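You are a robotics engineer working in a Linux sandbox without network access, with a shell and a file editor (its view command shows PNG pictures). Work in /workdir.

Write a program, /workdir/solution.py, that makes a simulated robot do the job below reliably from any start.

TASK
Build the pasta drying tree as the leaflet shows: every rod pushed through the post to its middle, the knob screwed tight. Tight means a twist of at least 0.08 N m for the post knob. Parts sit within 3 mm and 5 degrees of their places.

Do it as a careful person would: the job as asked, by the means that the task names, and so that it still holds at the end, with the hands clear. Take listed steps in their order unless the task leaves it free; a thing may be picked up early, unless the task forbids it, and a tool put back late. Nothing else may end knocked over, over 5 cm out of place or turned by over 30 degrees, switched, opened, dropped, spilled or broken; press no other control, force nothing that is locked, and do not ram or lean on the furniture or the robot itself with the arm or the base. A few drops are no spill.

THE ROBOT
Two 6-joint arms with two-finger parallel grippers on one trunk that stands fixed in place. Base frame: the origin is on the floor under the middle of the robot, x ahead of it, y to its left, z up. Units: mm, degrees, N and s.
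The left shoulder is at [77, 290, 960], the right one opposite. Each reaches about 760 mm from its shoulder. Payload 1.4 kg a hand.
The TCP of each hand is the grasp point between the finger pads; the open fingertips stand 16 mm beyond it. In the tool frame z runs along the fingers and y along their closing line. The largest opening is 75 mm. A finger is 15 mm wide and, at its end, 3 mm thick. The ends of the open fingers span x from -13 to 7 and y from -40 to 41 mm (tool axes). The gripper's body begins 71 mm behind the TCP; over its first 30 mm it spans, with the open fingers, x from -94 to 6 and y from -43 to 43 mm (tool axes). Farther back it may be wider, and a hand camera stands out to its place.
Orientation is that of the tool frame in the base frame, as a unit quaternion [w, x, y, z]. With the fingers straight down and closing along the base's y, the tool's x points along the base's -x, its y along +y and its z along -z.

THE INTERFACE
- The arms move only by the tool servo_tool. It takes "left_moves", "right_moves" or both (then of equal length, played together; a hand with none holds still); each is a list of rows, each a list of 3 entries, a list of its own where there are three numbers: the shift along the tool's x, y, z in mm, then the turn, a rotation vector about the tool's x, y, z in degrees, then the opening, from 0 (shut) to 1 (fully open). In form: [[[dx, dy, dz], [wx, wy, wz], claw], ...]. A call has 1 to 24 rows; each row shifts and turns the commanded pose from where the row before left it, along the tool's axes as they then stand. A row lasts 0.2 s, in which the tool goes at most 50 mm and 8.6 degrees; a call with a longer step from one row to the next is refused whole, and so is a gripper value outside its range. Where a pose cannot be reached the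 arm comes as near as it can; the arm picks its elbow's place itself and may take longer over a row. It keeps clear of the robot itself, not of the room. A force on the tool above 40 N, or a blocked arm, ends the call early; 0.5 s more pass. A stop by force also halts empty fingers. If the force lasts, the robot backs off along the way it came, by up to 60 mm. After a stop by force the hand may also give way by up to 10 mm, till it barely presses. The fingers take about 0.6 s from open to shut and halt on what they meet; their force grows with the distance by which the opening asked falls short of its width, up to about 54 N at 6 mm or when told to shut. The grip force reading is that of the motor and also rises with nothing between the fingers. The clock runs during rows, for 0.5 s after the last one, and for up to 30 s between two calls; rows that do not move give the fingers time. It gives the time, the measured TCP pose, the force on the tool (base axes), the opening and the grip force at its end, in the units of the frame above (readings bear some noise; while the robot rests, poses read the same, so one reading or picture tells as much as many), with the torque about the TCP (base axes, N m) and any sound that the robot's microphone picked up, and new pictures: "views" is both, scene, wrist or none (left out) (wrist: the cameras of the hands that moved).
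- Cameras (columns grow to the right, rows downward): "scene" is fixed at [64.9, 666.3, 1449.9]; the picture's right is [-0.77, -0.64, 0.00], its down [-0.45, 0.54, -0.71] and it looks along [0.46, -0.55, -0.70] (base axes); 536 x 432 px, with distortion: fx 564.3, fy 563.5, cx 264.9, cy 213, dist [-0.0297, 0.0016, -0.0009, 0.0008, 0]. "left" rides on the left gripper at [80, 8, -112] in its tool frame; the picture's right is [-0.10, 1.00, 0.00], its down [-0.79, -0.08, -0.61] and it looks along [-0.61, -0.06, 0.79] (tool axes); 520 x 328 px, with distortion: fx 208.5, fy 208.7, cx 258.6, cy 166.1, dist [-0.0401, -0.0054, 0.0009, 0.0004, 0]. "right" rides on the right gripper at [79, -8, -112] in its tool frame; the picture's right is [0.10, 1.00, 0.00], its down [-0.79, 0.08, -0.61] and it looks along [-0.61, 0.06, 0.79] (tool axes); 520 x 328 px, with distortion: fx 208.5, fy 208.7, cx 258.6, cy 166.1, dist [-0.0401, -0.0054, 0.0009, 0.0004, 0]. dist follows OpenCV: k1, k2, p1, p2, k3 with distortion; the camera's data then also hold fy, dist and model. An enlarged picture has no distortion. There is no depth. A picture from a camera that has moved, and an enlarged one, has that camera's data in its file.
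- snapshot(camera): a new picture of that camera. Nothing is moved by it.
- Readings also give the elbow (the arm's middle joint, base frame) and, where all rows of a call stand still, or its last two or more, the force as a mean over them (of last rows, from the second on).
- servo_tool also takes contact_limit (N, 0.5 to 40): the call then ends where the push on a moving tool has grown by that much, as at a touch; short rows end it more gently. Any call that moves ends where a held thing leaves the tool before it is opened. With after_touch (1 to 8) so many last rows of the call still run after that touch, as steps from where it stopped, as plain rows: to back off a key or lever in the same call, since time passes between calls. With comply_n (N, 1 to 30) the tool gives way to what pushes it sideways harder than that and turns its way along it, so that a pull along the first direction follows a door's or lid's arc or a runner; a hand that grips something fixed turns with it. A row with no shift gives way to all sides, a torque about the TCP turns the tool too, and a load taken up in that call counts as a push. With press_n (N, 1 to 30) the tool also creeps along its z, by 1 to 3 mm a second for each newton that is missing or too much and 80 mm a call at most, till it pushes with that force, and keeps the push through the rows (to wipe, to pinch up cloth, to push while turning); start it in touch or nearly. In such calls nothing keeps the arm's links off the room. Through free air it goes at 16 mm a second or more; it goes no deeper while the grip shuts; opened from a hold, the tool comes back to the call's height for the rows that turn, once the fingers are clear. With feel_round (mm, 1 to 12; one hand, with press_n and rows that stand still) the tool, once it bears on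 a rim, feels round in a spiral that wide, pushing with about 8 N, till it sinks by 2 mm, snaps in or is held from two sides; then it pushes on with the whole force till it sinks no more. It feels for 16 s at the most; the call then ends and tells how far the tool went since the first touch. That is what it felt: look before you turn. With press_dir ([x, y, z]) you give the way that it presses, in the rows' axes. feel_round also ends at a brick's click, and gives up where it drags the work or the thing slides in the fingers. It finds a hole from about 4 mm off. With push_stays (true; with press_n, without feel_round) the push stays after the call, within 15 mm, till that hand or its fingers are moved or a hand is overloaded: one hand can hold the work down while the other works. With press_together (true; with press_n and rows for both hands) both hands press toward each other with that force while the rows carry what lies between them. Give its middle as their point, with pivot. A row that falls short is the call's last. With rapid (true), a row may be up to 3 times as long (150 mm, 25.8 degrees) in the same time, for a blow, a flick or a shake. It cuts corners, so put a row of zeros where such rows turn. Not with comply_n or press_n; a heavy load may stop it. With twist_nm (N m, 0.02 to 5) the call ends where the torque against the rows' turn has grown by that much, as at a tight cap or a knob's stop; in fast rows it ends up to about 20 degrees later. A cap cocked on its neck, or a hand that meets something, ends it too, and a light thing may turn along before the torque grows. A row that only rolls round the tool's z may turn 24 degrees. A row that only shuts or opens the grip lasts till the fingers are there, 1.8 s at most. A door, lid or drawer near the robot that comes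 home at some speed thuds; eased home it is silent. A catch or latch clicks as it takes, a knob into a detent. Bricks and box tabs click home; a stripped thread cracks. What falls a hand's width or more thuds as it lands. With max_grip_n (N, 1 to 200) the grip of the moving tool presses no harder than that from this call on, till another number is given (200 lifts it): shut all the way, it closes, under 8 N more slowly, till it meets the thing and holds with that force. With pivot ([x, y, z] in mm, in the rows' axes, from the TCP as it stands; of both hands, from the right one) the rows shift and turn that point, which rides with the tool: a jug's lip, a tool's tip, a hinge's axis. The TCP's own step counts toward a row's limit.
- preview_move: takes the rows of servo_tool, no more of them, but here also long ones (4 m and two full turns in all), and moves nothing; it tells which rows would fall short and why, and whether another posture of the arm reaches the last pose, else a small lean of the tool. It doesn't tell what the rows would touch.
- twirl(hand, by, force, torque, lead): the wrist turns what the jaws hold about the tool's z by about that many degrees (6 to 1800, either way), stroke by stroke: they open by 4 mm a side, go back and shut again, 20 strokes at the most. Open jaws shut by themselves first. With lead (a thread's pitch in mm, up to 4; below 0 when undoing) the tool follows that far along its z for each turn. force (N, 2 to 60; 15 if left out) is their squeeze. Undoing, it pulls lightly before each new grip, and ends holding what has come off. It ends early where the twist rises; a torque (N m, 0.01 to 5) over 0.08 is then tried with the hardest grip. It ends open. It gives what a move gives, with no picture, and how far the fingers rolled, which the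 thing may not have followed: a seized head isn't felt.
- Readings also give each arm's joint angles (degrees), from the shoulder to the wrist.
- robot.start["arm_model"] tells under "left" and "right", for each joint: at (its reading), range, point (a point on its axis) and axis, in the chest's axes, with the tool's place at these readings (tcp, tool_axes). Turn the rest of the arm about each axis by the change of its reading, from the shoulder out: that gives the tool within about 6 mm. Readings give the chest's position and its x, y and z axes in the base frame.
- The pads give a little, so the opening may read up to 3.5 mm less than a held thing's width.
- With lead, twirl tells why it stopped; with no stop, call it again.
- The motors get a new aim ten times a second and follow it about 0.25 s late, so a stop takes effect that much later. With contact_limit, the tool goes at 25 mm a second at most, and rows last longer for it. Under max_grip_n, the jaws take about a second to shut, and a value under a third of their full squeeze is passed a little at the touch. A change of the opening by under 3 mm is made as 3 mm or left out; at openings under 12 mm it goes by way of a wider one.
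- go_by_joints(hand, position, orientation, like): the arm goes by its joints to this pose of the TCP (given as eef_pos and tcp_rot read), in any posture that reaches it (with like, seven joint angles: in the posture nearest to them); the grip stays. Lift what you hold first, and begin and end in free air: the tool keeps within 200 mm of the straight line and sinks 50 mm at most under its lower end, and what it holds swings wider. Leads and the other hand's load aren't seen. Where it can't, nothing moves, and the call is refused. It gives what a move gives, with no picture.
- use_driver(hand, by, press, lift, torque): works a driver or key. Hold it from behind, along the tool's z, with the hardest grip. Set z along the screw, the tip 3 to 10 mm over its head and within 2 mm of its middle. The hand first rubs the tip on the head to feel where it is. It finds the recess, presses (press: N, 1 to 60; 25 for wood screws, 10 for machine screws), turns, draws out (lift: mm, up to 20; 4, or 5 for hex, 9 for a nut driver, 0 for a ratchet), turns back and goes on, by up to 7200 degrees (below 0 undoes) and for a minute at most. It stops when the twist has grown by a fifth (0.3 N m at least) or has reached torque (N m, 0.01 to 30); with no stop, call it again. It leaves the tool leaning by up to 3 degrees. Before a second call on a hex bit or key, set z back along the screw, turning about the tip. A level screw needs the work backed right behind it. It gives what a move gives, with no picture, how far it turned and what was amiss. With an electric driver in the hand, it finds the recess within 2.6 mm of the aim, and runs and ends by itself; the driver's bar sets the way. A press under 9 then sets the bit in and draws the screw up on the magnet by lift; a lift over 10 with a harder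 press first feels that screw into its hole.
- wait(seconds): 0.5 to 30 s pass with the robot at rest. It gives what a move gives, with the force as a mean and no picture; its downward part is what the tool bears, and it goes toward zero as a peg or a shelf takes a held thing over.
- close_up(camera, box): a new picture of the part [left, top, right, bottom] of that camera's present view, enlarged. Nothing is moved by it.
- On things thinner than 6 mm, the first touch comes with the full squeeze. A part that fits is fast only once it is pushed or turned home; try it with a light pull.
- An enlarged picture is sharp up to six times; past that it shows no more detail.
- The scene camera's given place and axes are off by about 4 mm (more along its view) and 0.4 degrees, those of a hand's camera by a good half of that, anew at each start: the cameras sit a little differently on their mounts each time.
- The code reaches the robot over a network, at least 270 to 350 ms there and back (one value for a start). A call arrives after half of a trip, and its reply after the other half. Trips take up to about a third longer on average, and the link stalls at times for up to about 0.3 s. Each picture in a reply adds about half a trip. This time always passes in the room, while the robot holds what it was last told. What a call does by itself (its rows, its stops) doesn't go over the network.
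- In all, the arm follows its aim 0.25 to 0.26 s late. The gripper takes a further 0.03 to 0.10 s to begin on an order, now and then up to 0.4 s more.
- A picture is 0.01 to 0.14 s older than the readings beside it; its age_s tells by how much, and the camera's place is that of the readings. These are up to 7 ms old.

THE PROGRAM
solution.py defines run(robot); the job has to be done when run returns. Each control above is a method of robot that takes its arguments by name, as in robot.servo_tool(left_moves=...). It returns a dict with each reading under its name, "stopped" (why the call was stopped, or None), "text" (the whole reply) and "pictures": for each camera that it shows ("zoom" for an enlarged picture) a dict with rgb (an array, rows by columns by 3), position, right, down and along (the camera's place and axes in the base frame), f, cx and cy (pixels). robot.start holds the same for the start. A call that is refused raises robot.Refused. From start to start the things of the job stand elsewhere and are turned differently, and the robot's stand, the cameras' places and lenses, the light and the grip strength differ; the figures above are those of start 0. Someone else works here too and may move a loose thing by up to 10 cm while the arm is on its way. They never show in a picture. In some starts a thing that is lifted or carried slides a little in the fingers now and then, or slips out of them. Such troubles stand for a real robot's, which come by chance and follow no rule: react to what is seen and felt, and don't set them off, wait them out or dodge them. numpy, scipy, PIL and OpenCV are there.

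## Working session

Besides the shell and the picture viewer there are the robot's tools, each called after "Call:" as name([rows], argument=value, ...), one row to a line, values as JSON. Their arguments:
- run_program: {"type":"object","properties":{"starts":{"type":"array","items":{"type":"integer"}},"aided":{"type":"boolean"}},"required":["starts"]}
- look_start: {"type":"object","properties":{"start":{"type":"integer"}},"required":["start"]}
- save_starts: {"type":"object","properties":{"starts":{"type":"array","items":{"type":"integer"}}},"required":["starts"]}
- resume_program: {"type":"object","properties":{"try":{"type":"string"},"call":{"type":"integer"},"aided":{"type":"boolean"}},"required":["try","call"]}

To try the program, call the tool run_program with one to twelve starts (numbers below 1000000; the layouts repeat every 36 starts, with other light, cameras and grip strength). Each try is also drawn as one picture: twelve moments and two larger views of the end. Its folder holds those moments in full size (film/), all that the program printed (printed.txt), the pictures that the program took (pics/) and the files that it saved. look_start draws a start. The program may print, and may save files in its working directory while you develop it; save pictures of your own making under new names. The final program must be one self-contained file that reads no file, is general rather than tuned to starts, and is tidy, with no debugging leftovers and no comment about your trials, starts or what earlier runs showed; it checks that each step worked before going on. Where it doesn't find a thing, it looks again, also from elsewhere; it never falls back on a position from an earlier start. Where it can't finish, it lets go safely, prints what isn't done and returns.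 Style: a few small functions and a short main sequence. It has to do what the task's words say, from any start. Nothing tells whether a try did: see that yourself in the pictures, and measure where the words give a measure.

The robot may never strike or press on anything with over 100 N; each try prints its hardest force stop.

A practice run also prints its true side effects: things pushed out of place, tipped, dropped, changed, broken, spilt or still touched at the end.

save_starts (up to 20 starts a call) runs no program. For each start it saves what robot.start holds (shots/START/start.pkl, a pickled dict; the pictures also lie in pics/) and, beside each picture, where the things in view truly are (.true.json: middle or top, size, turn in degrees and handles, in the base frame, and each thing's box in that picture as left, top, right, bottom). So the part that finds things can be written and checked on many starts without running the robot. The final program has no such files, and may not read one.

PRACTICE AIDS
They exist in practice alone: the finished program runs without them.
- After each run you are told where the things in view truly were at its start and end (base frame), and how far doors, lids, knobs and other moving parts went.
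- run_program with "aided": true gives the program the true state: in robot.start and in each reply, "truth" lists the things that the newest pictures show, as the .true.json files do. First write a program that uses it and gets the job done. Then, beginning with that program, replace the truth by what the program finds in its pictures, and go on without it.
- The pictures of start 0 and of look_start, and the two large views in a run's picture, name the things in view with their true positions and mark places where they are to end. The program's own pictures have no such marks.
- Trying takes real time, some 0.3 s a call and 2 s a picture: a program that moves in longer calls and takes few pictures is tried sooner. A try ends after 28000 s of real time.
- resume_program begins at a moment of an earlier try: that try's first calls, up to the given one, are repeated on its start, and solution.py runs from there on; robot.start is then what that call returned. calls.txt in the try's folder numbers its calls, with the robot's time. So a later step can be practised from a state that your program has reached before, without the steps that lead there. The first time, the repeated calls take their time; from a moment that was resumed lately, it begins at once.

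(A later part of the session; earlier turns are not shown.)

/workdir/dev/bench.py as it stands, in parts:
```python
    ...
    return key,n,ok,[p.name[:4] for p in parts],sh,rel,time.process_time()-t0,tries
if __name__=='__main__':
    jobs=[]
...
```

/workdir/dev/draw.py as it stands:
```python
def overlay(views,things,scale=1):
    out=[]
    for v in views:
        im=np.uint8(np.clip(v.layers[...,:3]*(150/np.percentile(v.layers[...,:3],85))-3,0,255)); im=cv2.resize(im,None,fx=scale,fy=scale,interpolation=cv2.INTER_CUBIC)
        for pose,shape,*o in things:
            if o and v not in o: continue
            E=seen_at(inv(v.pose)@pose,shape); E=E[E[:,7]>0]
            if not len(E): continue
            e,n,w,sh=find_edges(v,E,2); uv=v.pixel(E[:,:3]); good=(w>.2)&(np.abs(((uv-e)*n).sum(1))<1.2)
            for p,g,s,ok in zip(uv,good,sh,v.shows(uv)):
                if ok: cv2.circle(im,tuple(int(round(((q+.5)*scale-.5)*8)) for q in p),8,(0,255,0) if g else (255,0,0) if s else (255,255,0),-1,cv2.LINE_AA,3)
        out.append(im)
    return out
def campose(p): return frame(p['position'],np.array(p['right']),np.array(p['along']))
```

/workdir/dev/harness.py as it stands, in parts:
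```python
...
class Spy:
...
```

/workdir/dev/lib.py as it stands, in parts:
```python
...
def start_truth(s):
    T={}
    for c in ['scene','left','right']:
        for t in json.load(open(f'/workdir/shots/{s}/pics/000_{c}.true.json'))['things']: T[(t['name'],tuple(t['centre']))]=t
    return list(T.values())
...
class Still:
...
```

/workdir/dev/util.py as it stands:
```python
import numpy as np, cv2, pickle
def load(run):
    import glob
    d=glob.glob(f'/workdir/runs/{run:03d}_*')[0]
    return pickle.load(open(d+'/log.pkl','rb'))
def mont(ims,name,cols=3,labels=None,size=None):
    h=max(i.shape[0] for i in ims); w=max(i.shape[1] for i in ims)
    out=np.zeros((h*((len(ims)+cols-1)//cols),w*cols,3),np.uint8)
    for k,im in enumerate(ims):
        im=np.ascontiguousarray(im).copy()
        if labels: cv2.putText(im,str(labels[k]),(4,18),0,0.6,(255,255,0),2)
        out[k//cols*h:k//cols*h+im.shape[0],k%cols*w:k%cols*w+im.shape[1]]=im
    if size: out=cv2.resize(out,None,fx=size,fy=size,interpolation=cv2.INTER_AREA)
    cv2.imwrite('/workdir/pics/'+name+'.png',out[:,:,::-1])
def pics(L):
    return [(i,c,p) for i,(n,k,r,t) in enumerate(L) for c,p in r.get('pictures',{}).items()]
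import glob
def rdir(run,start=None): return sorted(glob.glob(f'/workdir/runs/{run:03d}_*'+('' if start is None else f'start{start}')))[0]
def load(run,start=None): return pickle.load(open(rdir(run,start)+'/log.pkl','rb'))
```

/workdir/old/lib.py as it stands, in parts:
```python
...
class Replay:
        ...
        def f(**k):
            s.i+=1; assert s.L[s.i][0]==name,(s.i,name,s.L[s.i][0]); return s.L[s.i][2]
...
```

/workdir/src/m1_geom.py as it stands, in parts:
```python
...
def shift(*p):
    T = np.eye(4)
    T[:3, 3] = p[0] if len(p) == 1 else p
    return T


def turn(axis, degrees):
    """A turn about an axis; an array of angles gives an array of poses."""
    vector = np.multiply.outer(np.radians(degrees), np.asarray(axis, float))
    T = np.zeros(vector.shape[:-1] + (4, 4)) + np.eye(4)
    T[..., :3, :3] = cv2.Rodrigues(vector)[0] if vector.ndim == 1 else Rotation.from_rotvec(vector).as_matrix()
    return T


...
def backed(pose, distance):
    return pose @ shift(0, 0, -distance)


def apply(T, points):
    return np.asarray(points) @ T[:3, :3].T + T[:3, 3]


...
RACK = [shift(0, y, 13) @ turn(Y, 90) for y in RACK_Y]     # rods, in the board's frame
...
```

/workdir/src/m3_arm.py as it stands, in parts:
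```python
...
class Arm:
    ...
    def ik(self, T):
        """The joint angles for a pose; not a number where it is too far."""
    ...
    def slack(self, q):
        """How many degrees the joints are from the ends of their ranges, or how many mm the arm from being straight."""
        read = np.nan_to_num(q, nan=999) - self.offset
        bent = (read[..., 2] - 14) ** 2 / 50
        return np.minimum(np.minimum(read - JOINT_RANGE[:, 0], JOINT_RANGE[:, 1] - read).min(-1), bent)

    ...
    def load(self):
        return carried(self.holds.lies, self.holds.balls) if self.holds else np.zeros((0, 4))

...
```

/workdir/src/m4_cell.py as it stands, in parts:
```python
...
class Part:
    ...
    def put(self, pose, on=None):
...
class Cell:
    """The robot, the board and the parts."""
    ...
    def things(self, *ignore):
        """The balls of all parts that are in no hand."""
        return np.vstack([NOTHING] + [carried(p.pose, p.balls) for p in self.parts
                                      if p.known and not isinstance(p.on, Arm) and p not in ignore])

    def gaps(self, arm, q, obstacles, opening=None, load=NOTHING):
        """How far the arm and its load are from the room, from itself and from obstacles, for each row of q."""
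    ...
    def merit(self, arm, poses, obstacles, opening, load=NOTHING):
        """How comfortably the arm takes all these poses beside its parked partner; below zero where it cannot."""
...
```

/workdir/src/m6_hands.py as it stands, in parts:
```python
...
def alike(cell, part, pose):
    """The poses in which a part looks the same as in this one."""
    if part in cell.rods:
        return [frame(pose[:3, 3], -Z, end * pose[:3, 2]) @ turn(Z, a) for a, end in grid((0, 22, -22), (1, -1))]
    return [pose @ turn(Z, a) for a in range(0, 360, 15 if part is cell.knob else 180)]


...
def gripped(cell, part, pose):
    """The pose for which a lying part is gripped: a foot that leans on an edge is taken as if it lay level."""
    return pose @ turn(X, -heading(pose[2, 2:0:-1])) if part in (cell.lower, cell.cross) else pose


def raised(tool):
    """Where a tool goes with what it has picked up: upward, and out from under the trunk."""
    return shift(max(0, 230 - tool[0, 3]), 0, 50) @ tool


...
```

View /workdir/runs/053_start22/film.png

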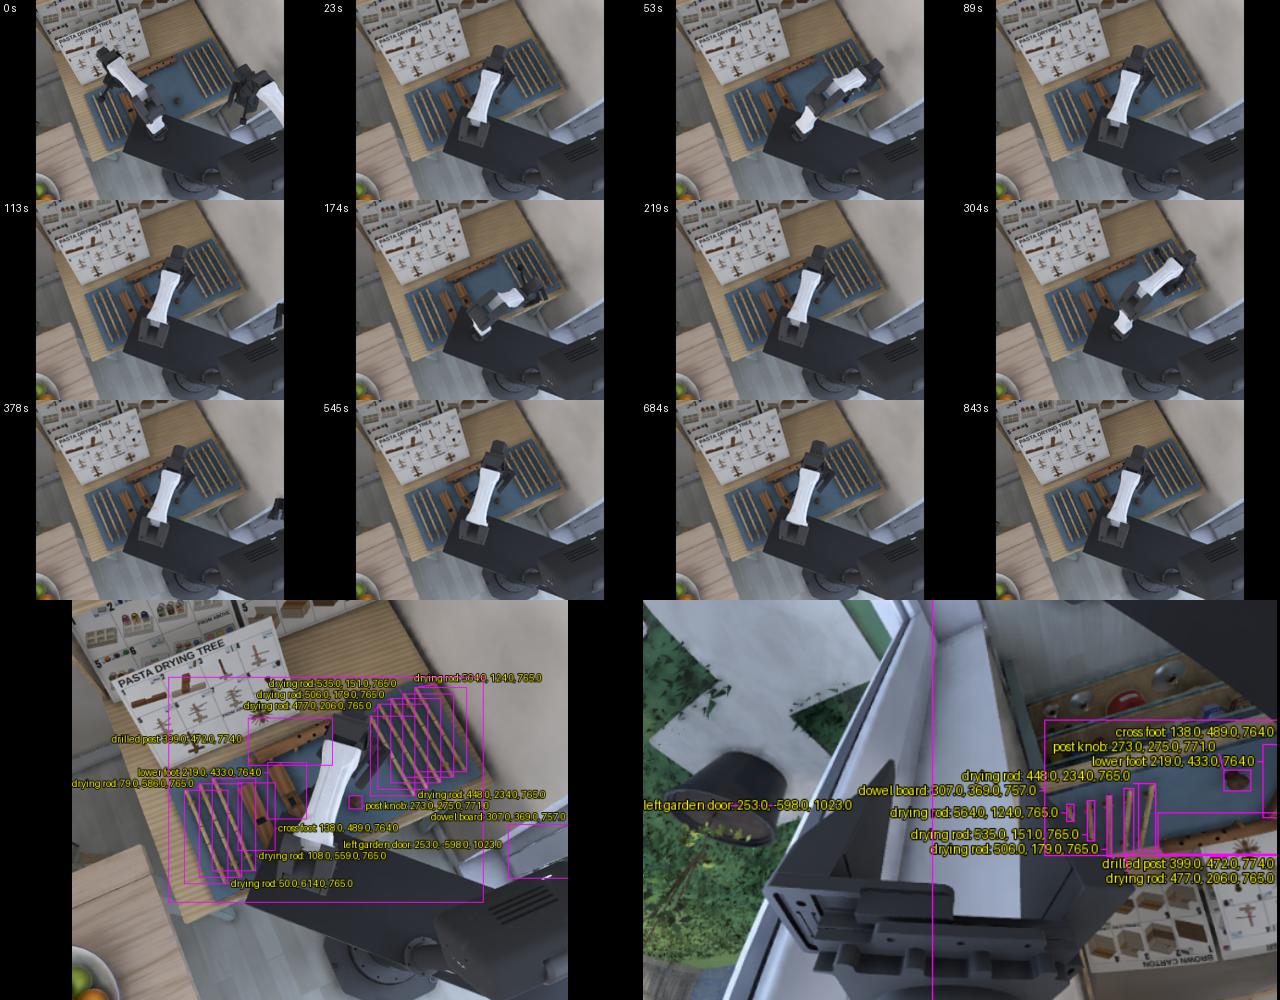

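```bash
cd /workdir; sed -n 208,330p src/m4_cell.py
```

```text
        return min(slack - 3, 2 * room + 4, 8 + min(slack, 25) / 2 + min(room, 12))


# ---------------------------------------------------------------- the first look round

SURVEY = [(290, 270, 1000, 0, 90, 0), (360, 170, 980, -100, 90, 40), (380, 120, 890, -40, 50, 100),
          (330, 220, 890, -60, 50, -40), (400, 100, 890, -10, 60, 0),
          (390, 40, 910, -40, 90, -70), (350, 90, 920, -80, 100, -60), (270, 80, 960, 10, 50, 110)]


def find_mount(arm, views):
    """How far the camera sits from its given place, by where the open fingers show in its pictures."""
    own = [copy.copy(view) for view in views if view.arm is arm]
    for view in own:
        view.pose = arm.camera_as_read
    fit = Fit(own, lambda x: [(inv(shift(x)), fingers_shape)], [3, 3, 3], (6, 3.5, 2, 1))
    return fit.x if fit.share > .7 else np.zeros(3)


def calibrate(cell, sightings, mounts):
    """Fits each arm's joint offsets, base and camera mount, and the board's place, to sightings of the board."""
    expected = np.ravel([np.r_[np.zeros(9), mount, np.zeros(3)] for mount in mounts])
    spread = np.array([.7, .7, .7, 3, 3, 3, 15, 15, 4, .5, .5, 1, .3, .3, .3] * 2)
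    usual = [arm.ik(hand_pose([380, 250 * arm.side, 800], 0, 90)) for arm in cell.arms]
    terms = []
    for view, fit in sightings:
        seen = inv(view.pose) @ fit.poses[0]
        wobble = np.array([untwist(inv(seen) @ twist(d) @ seen) for d in np.diag([.7, .7, .7, .15, .15, .15])])
        terms.append((view, inv(seen), np.linalg.cholesky(inv(2 * inv(fit.information) + wobble.T @ wobble))))

    def misfit(x):
        astray = []
        for arm, own, q in zip(cell.arms, x[:30].reshape(2, 15), usual):
            arm.offset, arm.camera = own[:6], twist(own[9:]) @ arm.camera_as_read
            arm.base = arm.usual_base = shift(own[6:9]) @ arm.base_as_read
            astray += list((arm.fk(q + arm.offset) - arm.fk(q))[:3, 3] + own[6:9])
        cell.board = shift(x[30], x[31], BOARD_Z) @ turn(Z, x[32])
        errors = np.array([untwist(unseen @ inv(view.arm.camera_at(view.q_read)) @ cell.board) @ weight
                           for view, unseen, weight in terms])
        errors /= (1 + (errors ** 2).sum(1, keepdims=True) / 30) ** .35
        return np.r_[errors.ravel(), (x[:30] - expected) / spread, np.array(astray) / 3]

    misfit(least_squares(misfit, np.r_[expected, cell.board[:2, 3], 0], x_scale="jac", max_nfev=30).x)


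def calibrate_on(cell, views):
    """Calibrates in rounds, for each makes the board easier to find; then poses the views by the board."""
    def sighted(view, reaches):
        fit = fit_board(view, cell.board, reaches) if reaches else None
        return fit if fit and fit.share > .5 else sight_board(view, cell.board)

    mounts = [find_mount(arm, views) for arm in cell.arms]
    for needed, reaches in ((1, None), (2, (16, 9, 4.5, 2)), (3, (9, 4.5, 2)), (4, (4.5, 2, 2))):
        sightings = [(view, fit) for view in views if (fit := sighted(view, reaches))]
        log('sightings', [(v.arm.name[0], round(float(f.share), 2)) for v, f in sightings]) #dev
        if min(sum(view.arm is arm for view, _ in sightings) for arm in cell.arms) < needed:
            raise Lost("the board was not found")
        seen = {view: inv(fit.poses[0]) @ view.pose for view, fit in sightings}
        calibrate(cell, sightings, mounts)
        for view in views:
            view.pose = view.arm.camera_at(view.q_read)
    for view, pose in seen.items():
        view.pose = cell.board @ pose


def look_round(cell, stops):
    """Pictures of the board from several sides, by both hands."""
    for arm, (x, y, z, azimuth, pitch, roll) in itertools.product(cell.arms, stops):
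        pose = hand_pose([x, y * arm.side, z], azimuth * arm.side, pitch, roll * arm.side)
        with contextlib.suppress(Trouble):
            if not cell.rods[0].known or cell.merit(arm, [pose], cell.things(), FULL_OPEN, arm.load) > 18:
                cell.park(arm.partner)
                cell.travel(arm, pose)
                yield arm.look()


def scene_views(cell):
    """Enlarged pictures by the fixed camera that cover the board."""
    tiles = [grid((-170, 170), (y - 160, y + 160), [0]) for y in (-270, 0, 270)]
    return [cell.scene.view(cell.scene.first.pose, apply(cell.board, tile)) for tile in tiles]


def overviews(cell):
    """Ever new sets of pictures of the table."""
    with contextlib.suppress(Trouble):
        for arm in cell.arms:
            cell.park(arm)
    yield scene_views(cell)
    for stops in (SURVEY, np.add(SURVEY, [-30, 70, 50, 0, 0, 0])):
        for k, view in enumerate(look_round(cell, stops)):
            yield from ([view], scene_views(cell)) if k % 3 == 1 else [[view]]


SURE, CERTAIN = .56, .66    # how well close pictures, and how well others, must bear out a pose


def fit_part(part, views, guess, spread, reaches):
    return Fit(views, lambda x: [(guess @ twist(x), part.shape)], spread, reaches)


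def attitudes(cell, part):
    """The ways in which a part may lie at a place where it shows from above."""
    if part is cell.post:
        return [turn(Z, end) @ part.resting @ turn(Z, spin) for end, spin in grid((0, 180), (0, 45, 90, 135))]
    if part is cell.knob:
        return [part.resting] + [turn(Z, a) @ TOPPLED for a in range(0, 360, 45)]
    if part in cell.rods:
        return [part.resting] + [shift(0, 0, 12) @ turn(Y, tilt) @ part.resting for tilt in (0, 6, -6)]
    leaning = [shift(0, 0, 14) @ part.resting @ turn(Y, tilt) for tilt in (8, -8)]
    on_edge = [shift(0, 0, 10) @ part.resting @ turn(X, tilt) for tilt in (90, -90)]
    return [part.resting @ turn(X, tilt) for tilt in (0, 22, -22)] + leaning + on_edge


def likely_places(cell, views, part, floor):
    """Places on that level where the pictures agree on a part's colour, and a map of that agreement."""
    colour, height = part.plan
    plans = np.array([plan_view(view, floor + height) for view in views])
    x, y, _ = apply(inv(cell.board), MAP).T
    within = (x > -290) & (x < np.where(y < -150, 290, 205)) & (np.abs(y) < 470)
    plan = np.float32(plans[..., colour].sum(0) / (plans.sum((0, 3)) + .25)) ** 2
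    if part in cell.rods:       # the table is as pale as a rod, but wider
        plan = cv2.morphologyEx(plan, cv2.MORPH_TOPHAT, np.ones((7, 7)))
        within = (np.abs(x) < 165) & (np.abs(y) < 395)
```

Call:
save_starts(starts=[21,22,26])

```text
shots/21: start.pkl, pics/000_scene.true.json, pics/000_right.true.json, pics/000_left.true.json
shots/22: start.pkl, pics/000_scene.true.json, pics/000_right.true.json, pics/000_left.true.json
shots/26: start.pkl, pics/000_scene.true.json, pics/000_right.true.json, pics/000_left.true.json
```

```bash
cd /workdir; sed -n 60,103p src/m4_cell.py; sed -n 148,199p src/m4_cell.py; sed -n 330,434p src/m4_cell.py
```

```text
        self.lies, self.on = None if pose is None else inv(frame_of(on)) @ pose, on


@contextlib.contextmanager
def supposing(part, pose):
    """Lets a part count as lying there, or nowhere, for the sake of a plan."""
    lies, on = part.lies, part.on
    part.lies, part.on = pose, None
    try:
        yield
    finally:
        part.lies, part.on = lies, on


def frame_of(thing):
    return np.eye(4) if thing is None else thing.tool if isinstance(thing, Arm) else thing.pose


NOTHING = np.zeros((0, 4))
TRAVEL = np.array([1, 1, 1, .6, .6, .5])        # how much each joint counts toward a way's length


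def gap(a, b):
    return (cdist(a[:, :3], b[:, :3]) - a[:, 3:] - b[:, 3]).min(initial=999)


class Cell:
    """The robot, the board and the parts."""

    def __init__(self, robot):
        self.troubles = Trouble, robot.Refused, ValueError      # the last: a fit or a pose that has no solution
        self.arms = self.left, self.right = Arm(robot, "left"), Arm(robot, "right")
        self.left.partner, self.right.partner = self.right, self.left
        self.scene = Camera(robot, "scene")
        self.lower = Part("lower foot", lambda eye: foot_shape(eye, True), **FOOT)
        self.cross = Part("cross foot", lambda eye: foot_shape(eye, False), **FOOT)
        self.feet = Part("pair of feet", feet_shape, **FEET)
        self.post = Part("post", post_shape, **POST)
        self.knob = Part("knob", knob_shape, **BALL)
        self.rods = [Part("rod", rod_shape, **ROD) for _ in RACK]
        self.parts = [self.lower, self.cross, self.post, self.knob] + self.rods
        self.board, self.site = None, None      # site: where the lower foot is to lie
        self.random = np.random.default_rng(0)


        tight = [(q, np.maximum(room(q).min(), np.minimum(room(q), 10)) - 2) for q in (start, goal)]
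        if joined(start, goal):
            return [goal]
        out, home = [[start]], [[goal]]         # ways that lead away from either end
        for q in reversed(arm.trail):
            if joined(out[-1][-1], q):
                out.append(out[-1] + [q])
        corners = np.array([start, goal, arm.ik(self.parking(arm))])
        for k in range(1600):
            aim = self.random.dirichlet((1, 1, min(1, .01 + k / 200))) @ corners
            aim += self.random.normal(0, min(40, 10 + k / 6) * self.random.uniform(.5, 1), 6)
            ways = (out, home)[k % 2]
            way = nearest(ways, aim)
            via = way[-1] + (aim - way[-1]) * min(1, 18 / norm((aim - way[-1]) * TRAVEL))
            if arm.slack(via) > 3 and joined(way[-1], via):
                ways.append(way + [via])
                first, second = nearest(out, via), nearest(home, via)
                if joined(first[-1], second[-1]):
                    return shortened(first + second[::-1])
        if margin > 15:
            return self.route(arm, goal, 13)
        raise Trouble(f"no free way for the {arm.name} arm")

    def travel(self, arm, pose):
        """Takes the tool to a pose round all obstacles."""
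        arm.base, arm.way_out = arm.usual_base, None
        goal = arm.ik(pose)
        if arm.slack(goal) < 0 or self.clearance(arm, goal, self.things()) < -4:
            raise Trouble(f"out of the {arm.name} arm's reach")
        arm.trail = [arm.q, *self.route(arm, goal)]
        arm.sweep(*arm.trail[1:])
        arm.confirm()
        arm.way_out, arm.doubt = pose, 1

    def parking(self, arm):
        y = np.clip(310 * arm.side, self.board[1, 3] - 310, self.board[1, 3] + 410)
        return hand_pose([255, y, 1015], -15 * arm.side, 76)

    def park(self, arm, partner_may_yield=True):
        try:
            if norm(untwist(inv(self.parking(arm)) @ arm.tool)) > 25:
                self.travel(arm, self.parking(arm))
        except Trouble:
            if not partner_may_yield:
                raise
            self.park(arm.partner, False)
            self.park(arm, False)

    def parked(self, arm):
        """The room that a parked arm takes, with some to spare."""
        return arm.balls(arm.ik(self.parking(arm)), FULL_OPEN) + [0, 0, 0, 20]
        within = (np.abs(x) < 165) & (np.abs(y) < 395)
    plan *= within.reshape(plan.shape)
    balls = carried(part.resting, part.balls)

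    def template(x, y):
        outside = (cdist(np.column_stack([x, y]), balls[:, :2]) - balls[:, 3]).min(1)
        return ((outside < -1) - .6 * ((outside > 2) & (outside < 11)))[:, None]

    extent = CELL * int(np.abs(balls[:, :2]).max() / CELL + 9)
    places = best_matches(plan[..., None], template, extent, [0] if part is cell.knob else np.arange(-90, 90, 4), 3)
    return [shift(floor * Z) @ place for place in places], plan.ravel()


def candidates(cell, views, part):
    """Poses in which a part may be lying on the table, each after how well the pictures bear it out."""
    def judged(place, attitude):
        guess = place @ attitude
        filled = plan[cdist(apply(guess, part.balls[:, :3])[:, :2], MAP[:, :2]).argmin(1)].mean()
        if filled < .2 or gap(carried(guess, part.balls), known) < -12:
            return 0, guess
        pose = Fit(views, lambda x: [(place @ twist(x) @ attitude, part.shape)], [8, 8, 3, 0, 0, 4], (9, 6, 4)).poses[0]
        pose = fit_part(part, views, pose, [4] * 6, (6, 4, 2)).poses[0]
        fits = [fit_part(part, [view], pose, [3, 3, 3, .5, .5, .5], (5, 3, 2)) for view in views]
        shown = [fit.shows.sum() for fit in fits]
        return sum(fit.count for fit in fits) / (sum(shown) + max(*shown, 50) / 2) * ramp(filled, .1, .4), pose

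    known, found = cell.things(part, cell.feet.on if part is cell.feet else None), []
    high, thin = known[:, 2] > BOARD_Z + 50, known[:, 3] < 8
    painted = known if part in cell.rods else known[~high & ~thin] if part is cell.feet else known[high | ~thin]
    views = [view.without(painted + [0, 0, 0, 2]) for view in views]
    for floor in (BOARD_Z, TABLE_Z, BOARD_Z + 16):
        places, plan = likely_places(cell, views, part, floor)
        for attitude in attitudes(cell, part):
            if all(worth < CERTAIN for worth, _ in found):
                found += [judged(place, attitude) for place in places]
    log('    candidates', part.name, len(views), [(int(100 * w), *p[:2, 3].astype(int).tolist()) for w, p in sorted(found, key=lambda o: -o[0])[:4] if w]) #dev
    return found


def likeliest(options):
    return max(options, key=lambda option: option[0], default=(0, None, None))


def note_found(cell, views, part, pose):
    """Notes where a part lies; flat on the board or on the table, if it nearly does."""
    if part in cell.rods:
        fits = [fit_part(part, views, backed(pose, d), [3, 3, 8, 2, 2, 1], (6, 4, 2)) for d in range(-136, 137, 8)]
        pose = max(fits, key=lambda fit: fit.score).poses[0]
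    on_board = (np.abs(apply(inv(cell.board) @ pose, part.balls[:, :3])[:, :2]) < (170, 400)).all(1).any()
    flat = frame([*pose[:2, 3], (BOARD_Z if on_board else TABLE_Z) + part.resting[2, 3]], pose[:3, 0],
                 Z if part.resting[2, 2] > .5 else level(pose[:3, 2]))
    part.askew, part.strayed = np.abs(untwist(inv(flat) @ pose)).max() > 5, True
    part.put(pose if part.askew else flat)
    log('found', part.name, untwist(pose), part.askew, truth(part)) #dev


def look_closely(cell, part, pose):
    """Pictures from three sides of a place where a part seems to lie, by the nearer empty hand if it can."""
    views, place = [], apply(pose, part.balls[:, :3].mean(0))
    cover = carried(cell.board, grid(range(-200, 201, 40), range(-440, 441, 40), [0], [50]))    # for what is missing
    cover = np.vstack([cover, [*place, 90]])
    with supposing(part, pose):
        for eye in sorted(cell.arms, key=lambda arm: (bool(arm.holds), -arm.side * place[1])):
            for way in ((-1, 0, 1), (0, eye.side, 1), (0, -.3 * eye.side, 1))[:3 * (len(views) < 2)]:
                with contextlib.suppress(Trouble):
                    cell.park(eye.partner)
                    watch(cell, eye.partner, [], 0, place, [way], cover)
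                    views.append(eye.look())
    return views


def find(cell, parts, views):
    """Finds lying parts in these views or in new ones; looks closely at whatever may be one of them."""
    parts, more, tried = list(parts), overviews(cell), []
    while parts:
        worth, pose, part = likeliest(
            (worth, pose, part) for part in parts for worth, pose in candidates(cell, views, part)
            if sum(gap(carried(pose, part.balls), ball) < 0 for ball in tried) < 2)
        seen = views
        if worth > .2 and (worth < CERTAIN or len(views) < 8):
            log('look closely', part.name, untwist(pose), round(worth, 2)) #dev
            tried.append(np.array([[*apply(pose, part.balls[:, :3].mean(0)), 15]]))
            seen = look_closely(cell, part, pose)
            worth, pose = likeliest(candidates(cell, seen, part)) if seen else (0, pose)
        if worth > SURE:
            note_found(cell, seen, part, pose)
            parts.remove(part)
        elif (views := next(more, None)) is None:
            raise Lost(f"the {parts[0].name} was not found")


def survey(cell):
    """Finds the board and all parts, and calibrates both arms on the way."""
    first = [sight_board(camera.first) for camera in (cell.scene, cell.left.lens, cell.right.lens)]
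    places = [fit.poses[0][:2, 3] for fit in first if fit]
    cell.board = shift(*(np.median(places, 0) if places else (400, 0)), BOARD_Z)
    views = list(look_round(cell, SURVEY))
    cell.park(cell.right)
    calibrate_on(cell, views)
    if first[0]:
        cell.scene.first.pose = cell.board @ inv(first[0].poses[0]) @ cell.scene.first.pose
    cell.post.put(cell.board @ CRADLE)
    for rod, place in zip(cell.rods, RACK):
        rod.put(cell.board @ place)
    find(cell, [cell.lower, cell.cross, cell.knob], views)
```

```bash
cd /workdir; sed -n 1,112p src/m7_steps.py; cat dev/dry.py; grep -n "def sight_board" -B14 -A32 src/m2_vision.py; grep -n "^MAP" -A12 src/m2_vision.py
```

```text
# ---------------------------------------------------------------- the feet and the post

CROSS_GRASPS = FOOT["grasps"][:4]       # those from which the hand's camera sees the notch
POST_GRASPS = POST["grasps"][:90]       # those from which it sees the tenon


def choose_site(cell):
    """Picks the place for the lower foot to which the feet and the post are easiest to bring."""
    def way_to(part, grasps, place):
        return prospect(cell, part, uses_of(cell, part, grasps, goals_over(cell, part, place)))

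    def ease(site):
        with supposing(cross, None):
            merits = [way_to(lower, lower.grasps, site)]
        with supposing(lower, site):
            merits.append(way_to(cross, CROSS_GRASPS, site @ turn(Z, 90)))
            with supposing(cross, site @ turn(Z, 90)):
                merit = way_to(post, post_grasps, lifted(site, 12))
        ease.last = merit, merits #dev
        return merit + np.minimum(merits, 15).sum() / 3 - abs(site[1, 3]) / 25

    lower, cross, post, (x, y) = cell.lower, cell.cross, cell.post, cell.board[:2, 3]
    sites = [shift(np.clip(400, x - 70, x - 5), np.clip(left, y - 30, y + 140), BOARD_Z + 12) @ turn(Z, yaw)
             for left, yaw in grid((0, 45), range(-84, 90, 12))]
    with supposing(cell.knob, None):
        with supposing(lower, None), supposing(cross, None):
            post_grasps = pickable(cell, post, POST_GRASPS, cell.arms)
        cell.site = max(sites, key=ease)
        log('site', untwist(cell.site), ease(cell.site), np.round(ease.last[0]), np.round(ease.last[1])) #dev


def lay_lower_foot(cell):
    lower, site = cell.lower, cell.site
    if gap(carried(cell.knob.pose, cell.knob.balls), round_the_tree(cell)) < 8:
        set_aside(cell, cell.knob, round_the_tree(cell))
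    if gap(carried(cell.cross.pose, cell.cross.balls), carried(site, lower.balls)) < 16:
        set_aside(cell, cell.cross, carried(site, lower.balls))
    for _ in range(3):
        astray = [untwist(inv(pose) @ lower.pose) * [1, 1, 1, 1, 1, 2] for pose in alike(cell, lower, site)]
        if not lower.on and norm(astray, axis=1).min() < 18:
            return
        put_down(cell, lower, fetch(cell, lower, lower.grasps, goals_over(cell, lower, site))[0])
    raise Trouble("the lower foot does not stay in its place")


def mount_cross_foot(cell):
    lay_lower_foot(cell)
    cell.feet.put(slot_in(cell, cell.cross, CROSS_GRASPS, cell.lower, turn(Z, 90), -12, 24, play=12))
    cell.parts[:2] = [cell.feet]


def stand_post(cell):
    cell.post.put(slot_in(cell, cell.post, POST_GRASPS, cell.feet, shift(0, 0, 12) @ turn(Z, 90), -TENON, TENON))
    cell.feet.put(cell.feet.pose, cell.post)


# ---------------------------------------------------------------- turning the tree

PITCH = 42      # of a hand at the top of the post


def on_axis(cell, height, azimuth):
    return hand_pose(apply(cell.post.pose, [0, 0, height]), azimuth, PITCH)


def top_rods(cell):
    return sorted((rod for rod in cell.rods if rod.on is cell.post), key=lambda rod: rod.lies[2, 3])[-2:]


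def see_tree(cell, views, *more, turns=()):
    """Measures the post together with its top rods, which show how it is turned."""
    post, before = cell.post, cell.post.pose
    observe(cell, views, post, *top_rods(cell), *more, guesses=[{post: before @ turn(Z, a)} for a in turns])
    return wrap(heading(post.pose[:3, 0]) - heading(before[:3, 0]))


def reach_top(cell, height, sweeps, opening):
    """Puts open fingers round the top of the tree; gives the arm, its azimuth and how far it can swing from there."""
    def merit(arm, azimuth, sweep):
        poses = [backed(on_axis(cell, height, azimuth + a), d) for a, d in grid((0, sweep, sweep / 2), (0, CLEAR))]
        return cell.merit(arm, poses, cell.things(cell.post, cell.knob), opening)

    options = [(merit(*option), *option) for option in itertools.product(cell.arms, range(-100, 101, 5), sweeps)]
    worth, arm, azimuth, sweep = max(options, key=lambda option: (min(option[0], 6), abs(option[3]), option[0]))
    log('reach_top', arm.name, azimuth, sweep, round(worth, 1)) #dev
    if worth < 0:
        raise Trouble("the top of the post is out of reach")
    cell.park(arm.partner)
    arm.opening = opening
    cell.travel(arm, backed(on_axis(cell, height, azimuth), CLEAR))
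    see_tree(cell, [arm.look()])
    arm.glide(on_axis(cell, height, azimuth), step=6)
    arm.settle(on_axis(cell, height, azimuth), 1.5)
    return arm, azimuth, sweep


def turn_tree(cell, angle):
    post = cell.post
    while abs(angle) > 1:
        arm, azimuth, sweep = reach_top(cell, POST_TOP - 9, [angle, angle / 2, angle / 3], post.opening)
        arm.set_fingers(0, max_grip_n=30)
        arm.glide(on_axis(cell, POST_TOP - 9, azimuth + sweep), step=12)
        post.lies, angle = post.lies @ turn(Z, sweep), angle - sweep
        arm.set_fingers(post.opening)
        arm.glide(backed(arm.tool, CLEAR))
        see_tree(cell, [arm.look()], turns=-np.sign(sweep) * np.array([6, 12]))


# ---------------------------------------------------------------- the rods

# kinematic dry run of the planner: dry.py START...
exec(open('/workdir/dev/lib.py').read())
import time
VERB='-v' in sys.argv
def log(*a):
    if a[0]=='TROUBLE': print(a[1],[l.split(' in ')[-1] for l in a[2].split(chr(10)) if 'File' in l])
    elif VERB: print(*a)
def play(self,path,**k):
    path=np.asarray(path); cell=CELL_; 
    if self.slack(path).min()<0: print('   slack',self.name,self.slack(path).min().round(1),traceback.extract_stack(limit=3)[0].name)
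    other=self.partner.bulk(); g=min(gap(self.balls(q,load=self.load),other) for q in path[::3])
    if g<8: print('   near partner',round(g),[(f.name,f.lineno) for f in traceback.extract_stack(limit=4)[:2]],self.tool[:3,3],self.partner.tool[:3,3])
    self.goal=self.q_read=path[-1]-self.offset; STAT['rows']+=len(path); STAT['calls']+=1
Arm.play=play; Arm.confirm=lambda s:None; Arm.look=lambda s,at=None:STAT.update(pics=STAT['pics']+1)
def set_fingers(s,o,**k):
    s.opening=o; s.width=o; s.goal=s.q_read
    if o==0: s.width=min((p for p in CELL_.parts if p.known),key=lambda p:gap(carried(p.pose,p.balls),np.r_[s.tool[:3,3],0][None])).width-1
Arm.set_fingers=set_fingers
def observe(cell,views,*parts,guesses=()):
    if cell.knob.on is cell.post and cell.post in parts and len(views)==1 and len(DOWN)>3 and any(a.opening==0 for a in cell.arms): cell.post.lies=cell.post.lies@turn(Z,-10)
    if cell.knob in parts and cell.knob.on is cell.post:
        DOWN.append(1)
        if len(DOWN)>3: cell.knob.lies=shift(0,0,POST_TOP)
    return np.zeros((len(parts),6))
_seat=Joint.seat
def seat(s,play): _seat(s,play); s.arm.glide(s.tool_at(s.depth))
Joint.seat=seat
_w=watch
def watch(cell,arm,tools,o,place,wanted,k):
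    _w(cell,arm,tools,o,place,wanted,k); e=arm.partner; v=(e.tool@e.camera)[:3,3]-place
    STAT['eye'].append('%d/%d'%(norm(v),np.degrees(np.arccos(max(unit(np.array(wanted,float))@unit(v))))))
_tt=turn_tree
def turn_tree(cell,angle): STAT['turns'].append(angle); _tt(cell,angle)
_sa=set_aside
def set_aside(cell,part,*a): STAT["aside"].append(part.name); log("aside from",part.pose[:3,3],[(u.arm.name,int(u.merit)) for u in (a[1] if len(a)>1 else [])][:4]); _sa(cell,part,*a); log("  to",part.pose[:3,3])
_f=fetch
def fetch(cell,part,g,goals):
    goal=_f(cell,part,g,goals); a=part.on
    STAT['merits'].append('%s%d'%(a.name[0],uses_of(cell,part,g,[goal])[0].merit)); return goal
_r=Cell.route
def route(self,arm,goal,margin=22):
    try: return _r(self,arm,goal,margin)
    except Trouble:
        print('   q',arm.q,goal,arm.tool[:3,3],arm.fk(goal)[:3,3],'partner',arm.partner.tool[:3,3])
        for q in (arm.q,goal): print('   room',*[self.clearance(arm,q,ob,load=l) for l in (NOTHING,arm.load) for ob in (NOTHING,self.things(),arm.partner.bulk())])
        raise
Cell.route=route
for s in [int(a) for a in sys.argv[1:] if a!='-v']:
    DOWN=[]; t0=time.time(); STAT=dict(rows=0,calls=0,pics=0,turns=[],aside=[],merits=[],eye=[])
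    cell=CELL_=Cell(Spy(Still(pickle.load(open(f'/workdir/shots/{s}/start.pkl','rb'))))); SPY.truth=[]
    cell.board=true_board(s); x,y=cell.board[:2,3]
    cell.post.put(cell.board @ CRADLE)
    for rod, place in zip(cell.rods, RACK): rod.put(cell.board @ place)
    T={t['name']:t for t in start_truth(s)}
    for p,n in ((cell.lower,'lower foot'),(cell.cross,'cross foot'),(cell.knob,'post knob')):
        t=T.get(n,dict(centre=[x-100,y-100,771],yaw=0)); p.put(shift(t['centre'])@turn(Z,t['yaw'])@turn(X,22*(s==15 and p is cell.cross))@shift(0,0,-19*(p is cell.knob)))
    for name,step in STEPS[1:]:
        log('==',name)
        if not attempt(cell,step): print('FAILED',name); break
    withdraw(cell)
    print(s,cell.board[:2,3].round(),untwist(cell.site)[[0,1,5]].round(),int(time.time()-t0),'s',*[' '.join(map(str,STAT[k]))+' |' for k in ('turns','aside','merits','eye')],flush=True)
220-    return found
221-
222-
223-def board_template(x, y):
224-    inside = (np.abs(x) < 170) & (np.abs(y) < 400)
225-    rim = (np.abs(x) < 200) & (np.abs(y) < 430) & ~inside
226-    rod = (np.abs(x) < 140) & (np.abs(y[:, None] - RACK_Y).min(1) < 7)
227-    return np.column_stack([inside - 2. * rim - 2. * rod, 0 * x, 2. * rim + 3. * rod - inside])
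228-
229-
230-def fit_board(view, guess, reaches):
231-    return Fit([view], lambda x: [(guess @ twist(x), board_shape)], [30, 30, 30, 4, 4, 4], reaches)
232-
233-
234:def sight_board(view, guess=None):
235-    """The board's pose as this view has it, or None."""
236-    def guesses():
237-        if guess is not None:
238-            yield guess
239-        plan = plan_view(view, BOARD_Z + 8)
240-        flat = shift(BOARD_Z * Z) @ best_matches(plan, board_template, 440, np.arange(-12, 13, 2))[0]
241-        yield from (flat @ shift(x, y, 0) for x, y in grid((0, -15, 15), (0, -20, 20)))
242-        if guess is not None and all(fit.share < .6 for fit in fits):
243-            wrist = view.pose @ shift(0, 0, -60)
244-            for angles in grid((-3, 0, 3), (-3, 0, 3), (-3, 0, 3)):
245-                yield wrist @ twist(np.r_[0, 0, 0, angles]) @ inv(wrist) @ guess
246-
247-    fits = []
248-    for T in guesses():
249-        fits.append(fit_board(view, T, (16, 10, 6, 4, 2)))
250-        if fits[-1].share > .8:
251-            break
252-    best = max(fits, key=lambda fit: fit.count)
253-    return best if best.count > 60 and best.share > .5 else None
197:MAP_X, MAP_Y = np.arange(60, 800, CELL), np.arange(-640, 640, CELL)
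198:MAP = grid(MAP_X, MAP_Y, [0])
199-
200-
201-def plan_view(view, z):
202-    """The picture's colour classes as a map of the level z."""
203-    return view.colours((MAP + z * Z).reshape(len(MAP_X), -1, 3))
204-
205-
206-def best_matches(plan, template, extent, yaws, count=1):
207-    """Poses at which a template (a function of x and y) agrees best with a map, best first."""
208-    ticks = np.arange(-extent, extent + 1, CELL)
209-    cells = grid(ticks, ticks, [0])
210-    scores = []
```

```bash
cd /workdir; grep -n "def true_board" -A10 dev/lib.py; grep -n "def start_truth" -A8 dev/lib.py; (timeout 100 python3 dev/dry.py 21 -v 2>&1 | cut -c1-160 | head -12) ; python3 - <<'E'
import json
for s in (21,26,22):
    j=json.load(open(f'/workdir/shots/{s}/pics/000_scene.json')); print(s,j['position'])
import pickle
st=pickle.load(open('/workdir/shots/22/start.pkl','rb')); print(st['text'][:900])
E
sed -n 1,75p src/m3_arm.py
```

```text
11:def true_board(s):
12-    T=start_truth(s); b=[t for t in T if t['name']=='dowel board'][0]
13-    ys=np.array([t['centre'][:2] for t in T if t['name']=='drying rod']); return shift(*b['centre'][:2],752)@turn(Z,-np.degrees(np.polyfit(ys[:,1],ys[:,0],1)[0]))
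14-class Still:
15-    Refused=type('Refused',(Exception,),{})
16-    def __init__(s,start): s.start=start
17-def records(run,start=None):
18-    f=open(rdir(run,start)+'/rec.pkl','rb'); out=[]
19-    while True:
20-        try: out.append(pickle.load(f))
21-        except EOFError: return out
6:def start_truth(s):
7-    T={}
8-    for c in ['scene','left','right']:
9-        for t in json.load(open(f'/workdir/shots/{s}/pics/000_{c}.true.json'))['things']: T[(t['name'],tuple(t['centre']))]=t
10-    return list(T.values())
11-def true_board(s):
12-    T=start_truth(s); b=[t for t in T if t['name']=='dowel board'][0]
13-    ys=np.array([t['centre'][:2] for t in T if t['name']=='drying rod']); return shift(*b['centre'][:2],752)@turn(Z,-np.degrees(np.polyfit(ys[:,1],ys[:,0],1)[0]))
14-class Still:
== choose the site
site [326.   0. 764.   0.   0.  36.] 1.9461060455077952 10.0 [ 30. -40.]
== lay the lower foot
aside from [208.  47. 764.] []
the cross foot cannot be moved
the cross foot cannot be moved []
aside from [208.  47. 764.] []
the cross foot cannot be moved
the cross foot cannot be moved []
aside from [208.  47. 764.] []
the cross foot cannot be moved
the cross foot cannot be moved []
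21 [-220.3, 1140.8, 1923.7]
26 [-38.1, 675.7, 1912.0]
22 [-127.6, 222.8, 2108.9]
t: 0.0
left_eef_pos: [156.7, 544.8, 974.5]
left_tcp_rot: [-0.003, -0.001, 1.0, 0.006]
left_wrist_force: [1.1, 0.3, -0.2]
left_moment: [0.0, 0.0, -0.02]
left_width: 75.0
left_grip_force: 0.0
left_joint angles: [-59.7, 1.8, 0.0, 104.0, 73.7, 90.6, -59.6]
left_elbow: [74.1, 325.1, 1224.0]
right_eef_pos: [272.1, 4.4, 976.0]
right_tcp_rot: [-0.002, -0.003, 1.0, 0.004]
right_wrist_force: [-0.2, -0.4, 0.1]
right_moment: [0.0, 0.02, 0.0]
right_width: 75.0
right_grip_force: 0.1
right_joint angles: [49.8, 28.5, 0.0, 69.8, 81.5, 89.5, 49.4]
right_elbow: [154.1, -189.0, 1192.0]
chest position: [-0.0, 0.1, 959.9]
chest axes: [[1.0, 0.0, 0.0], [0.0, 1.0, 0.0], [0.0, 0.0, 1.0]]


# ---------------------------------------------------------------- the arms

JOINT_RANGE = np.array([(-146, 95), (-86, 116), (16, 173), (-86, 86), (4, 176), (-116, 116)])
DEAD_BAND = np.array([.3, .9, .55, .5, .4, .45])           # how far friction lets a joint trail
STIFFNESS = np.array([80, 80, 80, 10, 10, 10]) * np.radians(1)     # of the joints, in N m a degree
FLANGE = shift(166.3, 0, -44) @ turn(Y, 90)
FULL_OPEN = 75
CLEAR = 55                                                 # how far a hand backs away from what it has touched


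def chain(a, b, radius, end_radius=None):
    """Balls (x, y, z, radius) that fill a rod from a to b."""
    ends = np.array([[*a, radius], [*b, end_radius or radius]], float)
    return np.linspace(*ends, int(norm(ends[0, :3] - ends[1, :3]) / max(6, ends[:, 3].min())) + 2)


def carried(T, balls):
    out = np.einsum("...ij,nj->...ni", T[..., :3, :3], balls[:, :3]) + T[..., None, :3, 3]
    return np.concatenate([out, np.broadcast_to(balls[:, 3:], out.shape[:-1] + (1,))], -1)


def hand_pose(place, azimuth, pitch, roll=0):
    """The tool pointing that way and that far down; at no roll its camera hangs below it."""
    return shift(place) @ turn(Z, azimuth) @ turn(Y, 90 + pitch) @ turn(Z, roll)


UPPER_ARM = chain([0, 0, 60], [0, 0, 264], 42)
FOREARM = np.vstack([chain([0, 0, 0], [50, 0, 60], 42), chain([70, 0, 60], [245, 0, 60], 36)])
WRIST = np.vstack([chain([0, 0, 0], [74, 0, 50], 38), chain([74, 0, 0], [74, 0, 50], 38)])
ELBOW_ROOM = 18     # the robot itself keeps these links farther from the other arm than it does the hand


def finger_balls(opening):
    y = opening / 2
    half = np.vstack([chain([-3, y + 2, 10], [-6, y + 7, -58], 7, 13),
                      chain([-16, y + 4, -12], [-46, y + 7, -48], 9, 14),
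                      chain([-30, y + 8, -60], [-84, y + 5, -66], 14), chain([-74, 23, -84], [-14, 23, -84], 24)])
    return np.vstack([half, half * [1, -1, 1, 1]])


def hand_balls(opening, side):
    return np.vstack([finger_balls(opening), chain([-44, 0, -160], [-44, 0, -105], 34),
                      chain([0, 0, -126], [70, 6 * side, -122], 12), [[86, 8 * side, -120, 22]]])


class Arm:
    """One arm with its hand and camera. Joint angles and poses are true ones, not as read."""

    def __init__(self, robot, name):
        self.robot, self.name, self.side = robot, name, 1 if name == "left" else -1
        self.base_as_read = shift(60, 300 * self.side, 960)
        self.base = self.usual_base = self.base_as_read     # pictures shift the base to suit the present posture
        self.doubt = 1                                      # of that shift: 1 after a long move, near 0 after a look
        self.offset = np.zeros(6)
        self.take_reading(robot.start)
        self.rest()
        self.rows, self.opening, self.holds, self.partner = [], FULL_OPEN, None, None
        self.press = None                                   # a point in the tool's frame and the force to exert there
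        self.way_out = None                                 # a free pose that it can go straight back to
        self.trail = []                                     # the stations of its last long move
        self.lens = Camera(robot, name)
        self.camera = self.camera_as_read = inv(self.as_read) @ self.lens.first.pose

    def links(self, q):
        q, s = np.asarray(q, float).T, self.side
        upper = self.base @ turn(Z, -s * q[0]) @ shift(20, 0, 0) @ turn(Y, q[1])
        fore = upper @ shift(0, 0, 264) @ turn(Y, q[2] - 90)
        wrist = fore @ shift(245, 0, 60) @ turn(Y, q[3])
        return upper, fore, wrist, wrist @ shift(74, 0, 0) @ turn(Z, s * (q[4] - 90)) @ turn(X, -s * q[5]) @ FLANGE

    def fk(self, q):
        return self.links(q)[3]
```

```bash
cd /workdir; python3 - <<'E'
import cv2, numpy as np
a=[cv2.resize(cv2.imread(f'/workdir/shots/{s}/pics/000_scene.png'),(644,520)) for s in (21,26)]
b=[cv2.resize(cv2.imread(f'/workdir/shots/22/pics/000_{c}.png'),(644,406)) for c in ('left','right')]
cv2.imwrite('/tmp/v.jpg',np.vstack([np.hstack(a),np.hstack(b)]))
E
```

```text
(no output)
```

View /tmp/v.jpg

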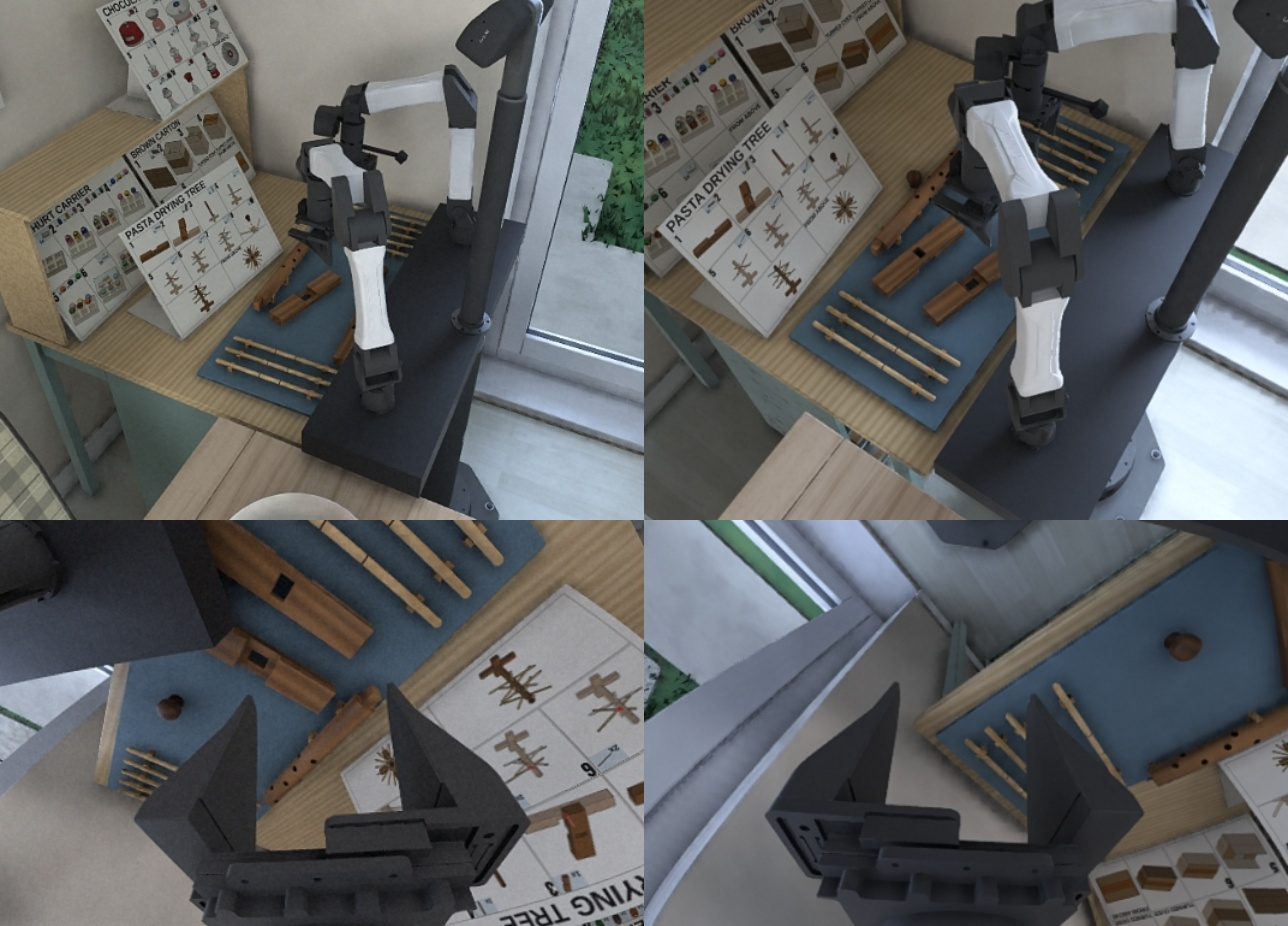

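```bash
cd /workdir; cat > /tmp/a.py <<'E'
exec(open('/workdir/dev/lib.py').read())
def setup(s):
    cell=Cell(Spy(Still(pickle.load(open(f'/workdir/shots/{s}/start.pkl','rb')))))
    T={t['name']:t for t in start_truth(s)}
    b=T['dowel board']; cell.board=shift(*b['centre'][:2],752)@turn(Z,b['yaw']+90)
    for rod, place in zip(cell.rods, RACK): rod.put(cell.board @ place)
    for p,n in ((cell.lower,'lower foot'),(cell.cross,'cross foot'),(cell.knob,'post knob')):
        t=T[n]; p.put(shift(t['centre'])@turn(Z,t['yaw'])@shift(0,0,-19*(p is cell.knob)))
    return cell
def show(cell,f,grasps,n=6):
    out=[]
    for arm in cell.arms:
      for pose in alike(cell,f,f.pose):
        for g in grasps:
            tool=gripped(cell,f,pose)@g
            ps=[tool,backed(tool,60),raised(tool)]
            q=[arm.ik(p) for p in ps]
            if np.isfinite(q).all() and arm.slack(np.array(q)).min()>0:
                out.append((round(cell.merit(arm,ps,cell.things(f),f.opening)),arm.name,np.round(tool[:3,3]),np.round(tool[:3,2],2),np.round(tool[:3,0],2),np.round(arm.slack(np.array(q))),np.round(cell.gaps(arm,np.array(q),cell.things(f),f.opening)).astype(int).tolist()))
    for o in sorted(out,key=lambda o:-o[0])[:n]: print(*o)
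if __name__=='__main__':
    c=setup(21); show(c,c.cross,c.cross.grasps)
    c=setup(26); print(apply(inv(c.board),c.knob.pose[:3,3])); show(c,c.knob,c.knob.grasps)
    for s in list(range(20))+[21,22,26]:
        T={t['name']:t for t in start_truth(s)}
        if 'drying tree leaflet' in T and 'dowel board' in T:
            b=T['dowel board']; B=shift(*b['centre'][:2],752)@turn(Z,b['yaw']+90); l=T['drying tree leaflet']
            print(s,np.round(apply(inv(B),l['centre'])),l.get('size'),round(l['yaw']-b['yaw']))
E
python3 /tmp/a.py
```

```text
-20 left [212.   2. 773.] [-0.   0.3 -1. ] [-0.1  1.   0.3] [28. 16. 19.] [[-12, -9, 7], [151, 128, 136], [65, 90, 90]]
-23 left [212.   2. 773.] [ 0. -0. -1.] [-0.1  1.  -0. ] [30. 30. 32.] [[-13, -9, 7], [171, 150, 160], [84, 110, 91]]
-24 left [212.   2. 773.] [ 0.  -0.3 -1. ] [-0.1  1.  -0.3] [32. 33. 35.] [[-14, -11, 6], [177, 147, 167], [91, 115, 90]]
-24 left [212.   2. 773.] [ 0.  -0.5 -0.9] [-0.1  0.9 -0.5] [35. 33. 38.] [[-14, -12, 4], [193, 155, 178], [60, 95, 90]]
-24 right [212.   2. 773.] [-0.   0.3 -1. ] [ 0.1 -1.  -0.3] [32. 33. 34.] [[-14, -10, 4], [191, 164, 183], [74, 107, 94]]
-24 right [212.   2. 773.] [-0.   0.5 -0.9] [ 0.1 -0.9 -0.5] [36. 37. 39.] [[-14, -9, 6], [198, 173, 194], [35, 71, 79]]
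[188. -43. -12.]
13 right [567. -79. 764.] [ 0.7  0.1 -0.7] [-0.7 -0.1 -0.7] [66. 65. 68.] [[4, 47, 19], [256, 255, 256], [53, 76, 74]]
12 right [567. -79. 764.] [ 0.7 -0.1 -0.7] [-0.7  0.1 -0.7] [59. 57. 59.] [[4, 47, 19], [255, 254, 253], [16, 45, 47]]
7 left [567. -79. 764.] [ 0.7 -0.1 -0.7] [-0.7  0.1 -0.7] [35. 51. 32.] [[4, 47, 19], [250, 251, 246], [1, 36, 38]]
4 left [567. -79. 764.] [ 0.7  0.1 -0.7] [-0.7 -0.1 -0.7] [10. 33.  7.] [[4, 47, 19], [238, 240, 232], [37, 68, 62]]
-1 right [567. -79. 764.] [ 0.7  0.3 -0.7] [-0.6 -0.2 -0.7] [66. 62. 71.] [[-2, 47, 13], [257, 254, 256], [63, 64, 83]]
-4 right [567. -79. 764.] [ 0.4 -0.3 -0.9] [ 0.7 -0.5  0.5] [ 7. 11.  7.] [[-4, 35, 11], [227, 219, 220], [14, 40, 48]]
1 [351. 138. 121.] [420.0, 193.0, 265.0] 0
6 [332. 153. 121.] [420.0, 193.0, 265.0] 1
7 [305. 187. 121.] [420.0, 193.0, 265.0] 2
10 [329.  87. 121.] [420.0, 193.0, 265.0] 1
14 [317. 218. 121.] [420.0, 193.0, 265.0] 4
16 [335. 160. 121.] [420.0, 193.0, 265.0] 7
19 [329.  93. 121.] [420.0, 193.0, 265.0] -10
21 [325.  95. 121.] [420.0, 193.0, 265.0] -9
22 [321. 185. 121.] [420.0, 193.0, 265.0] 0
```

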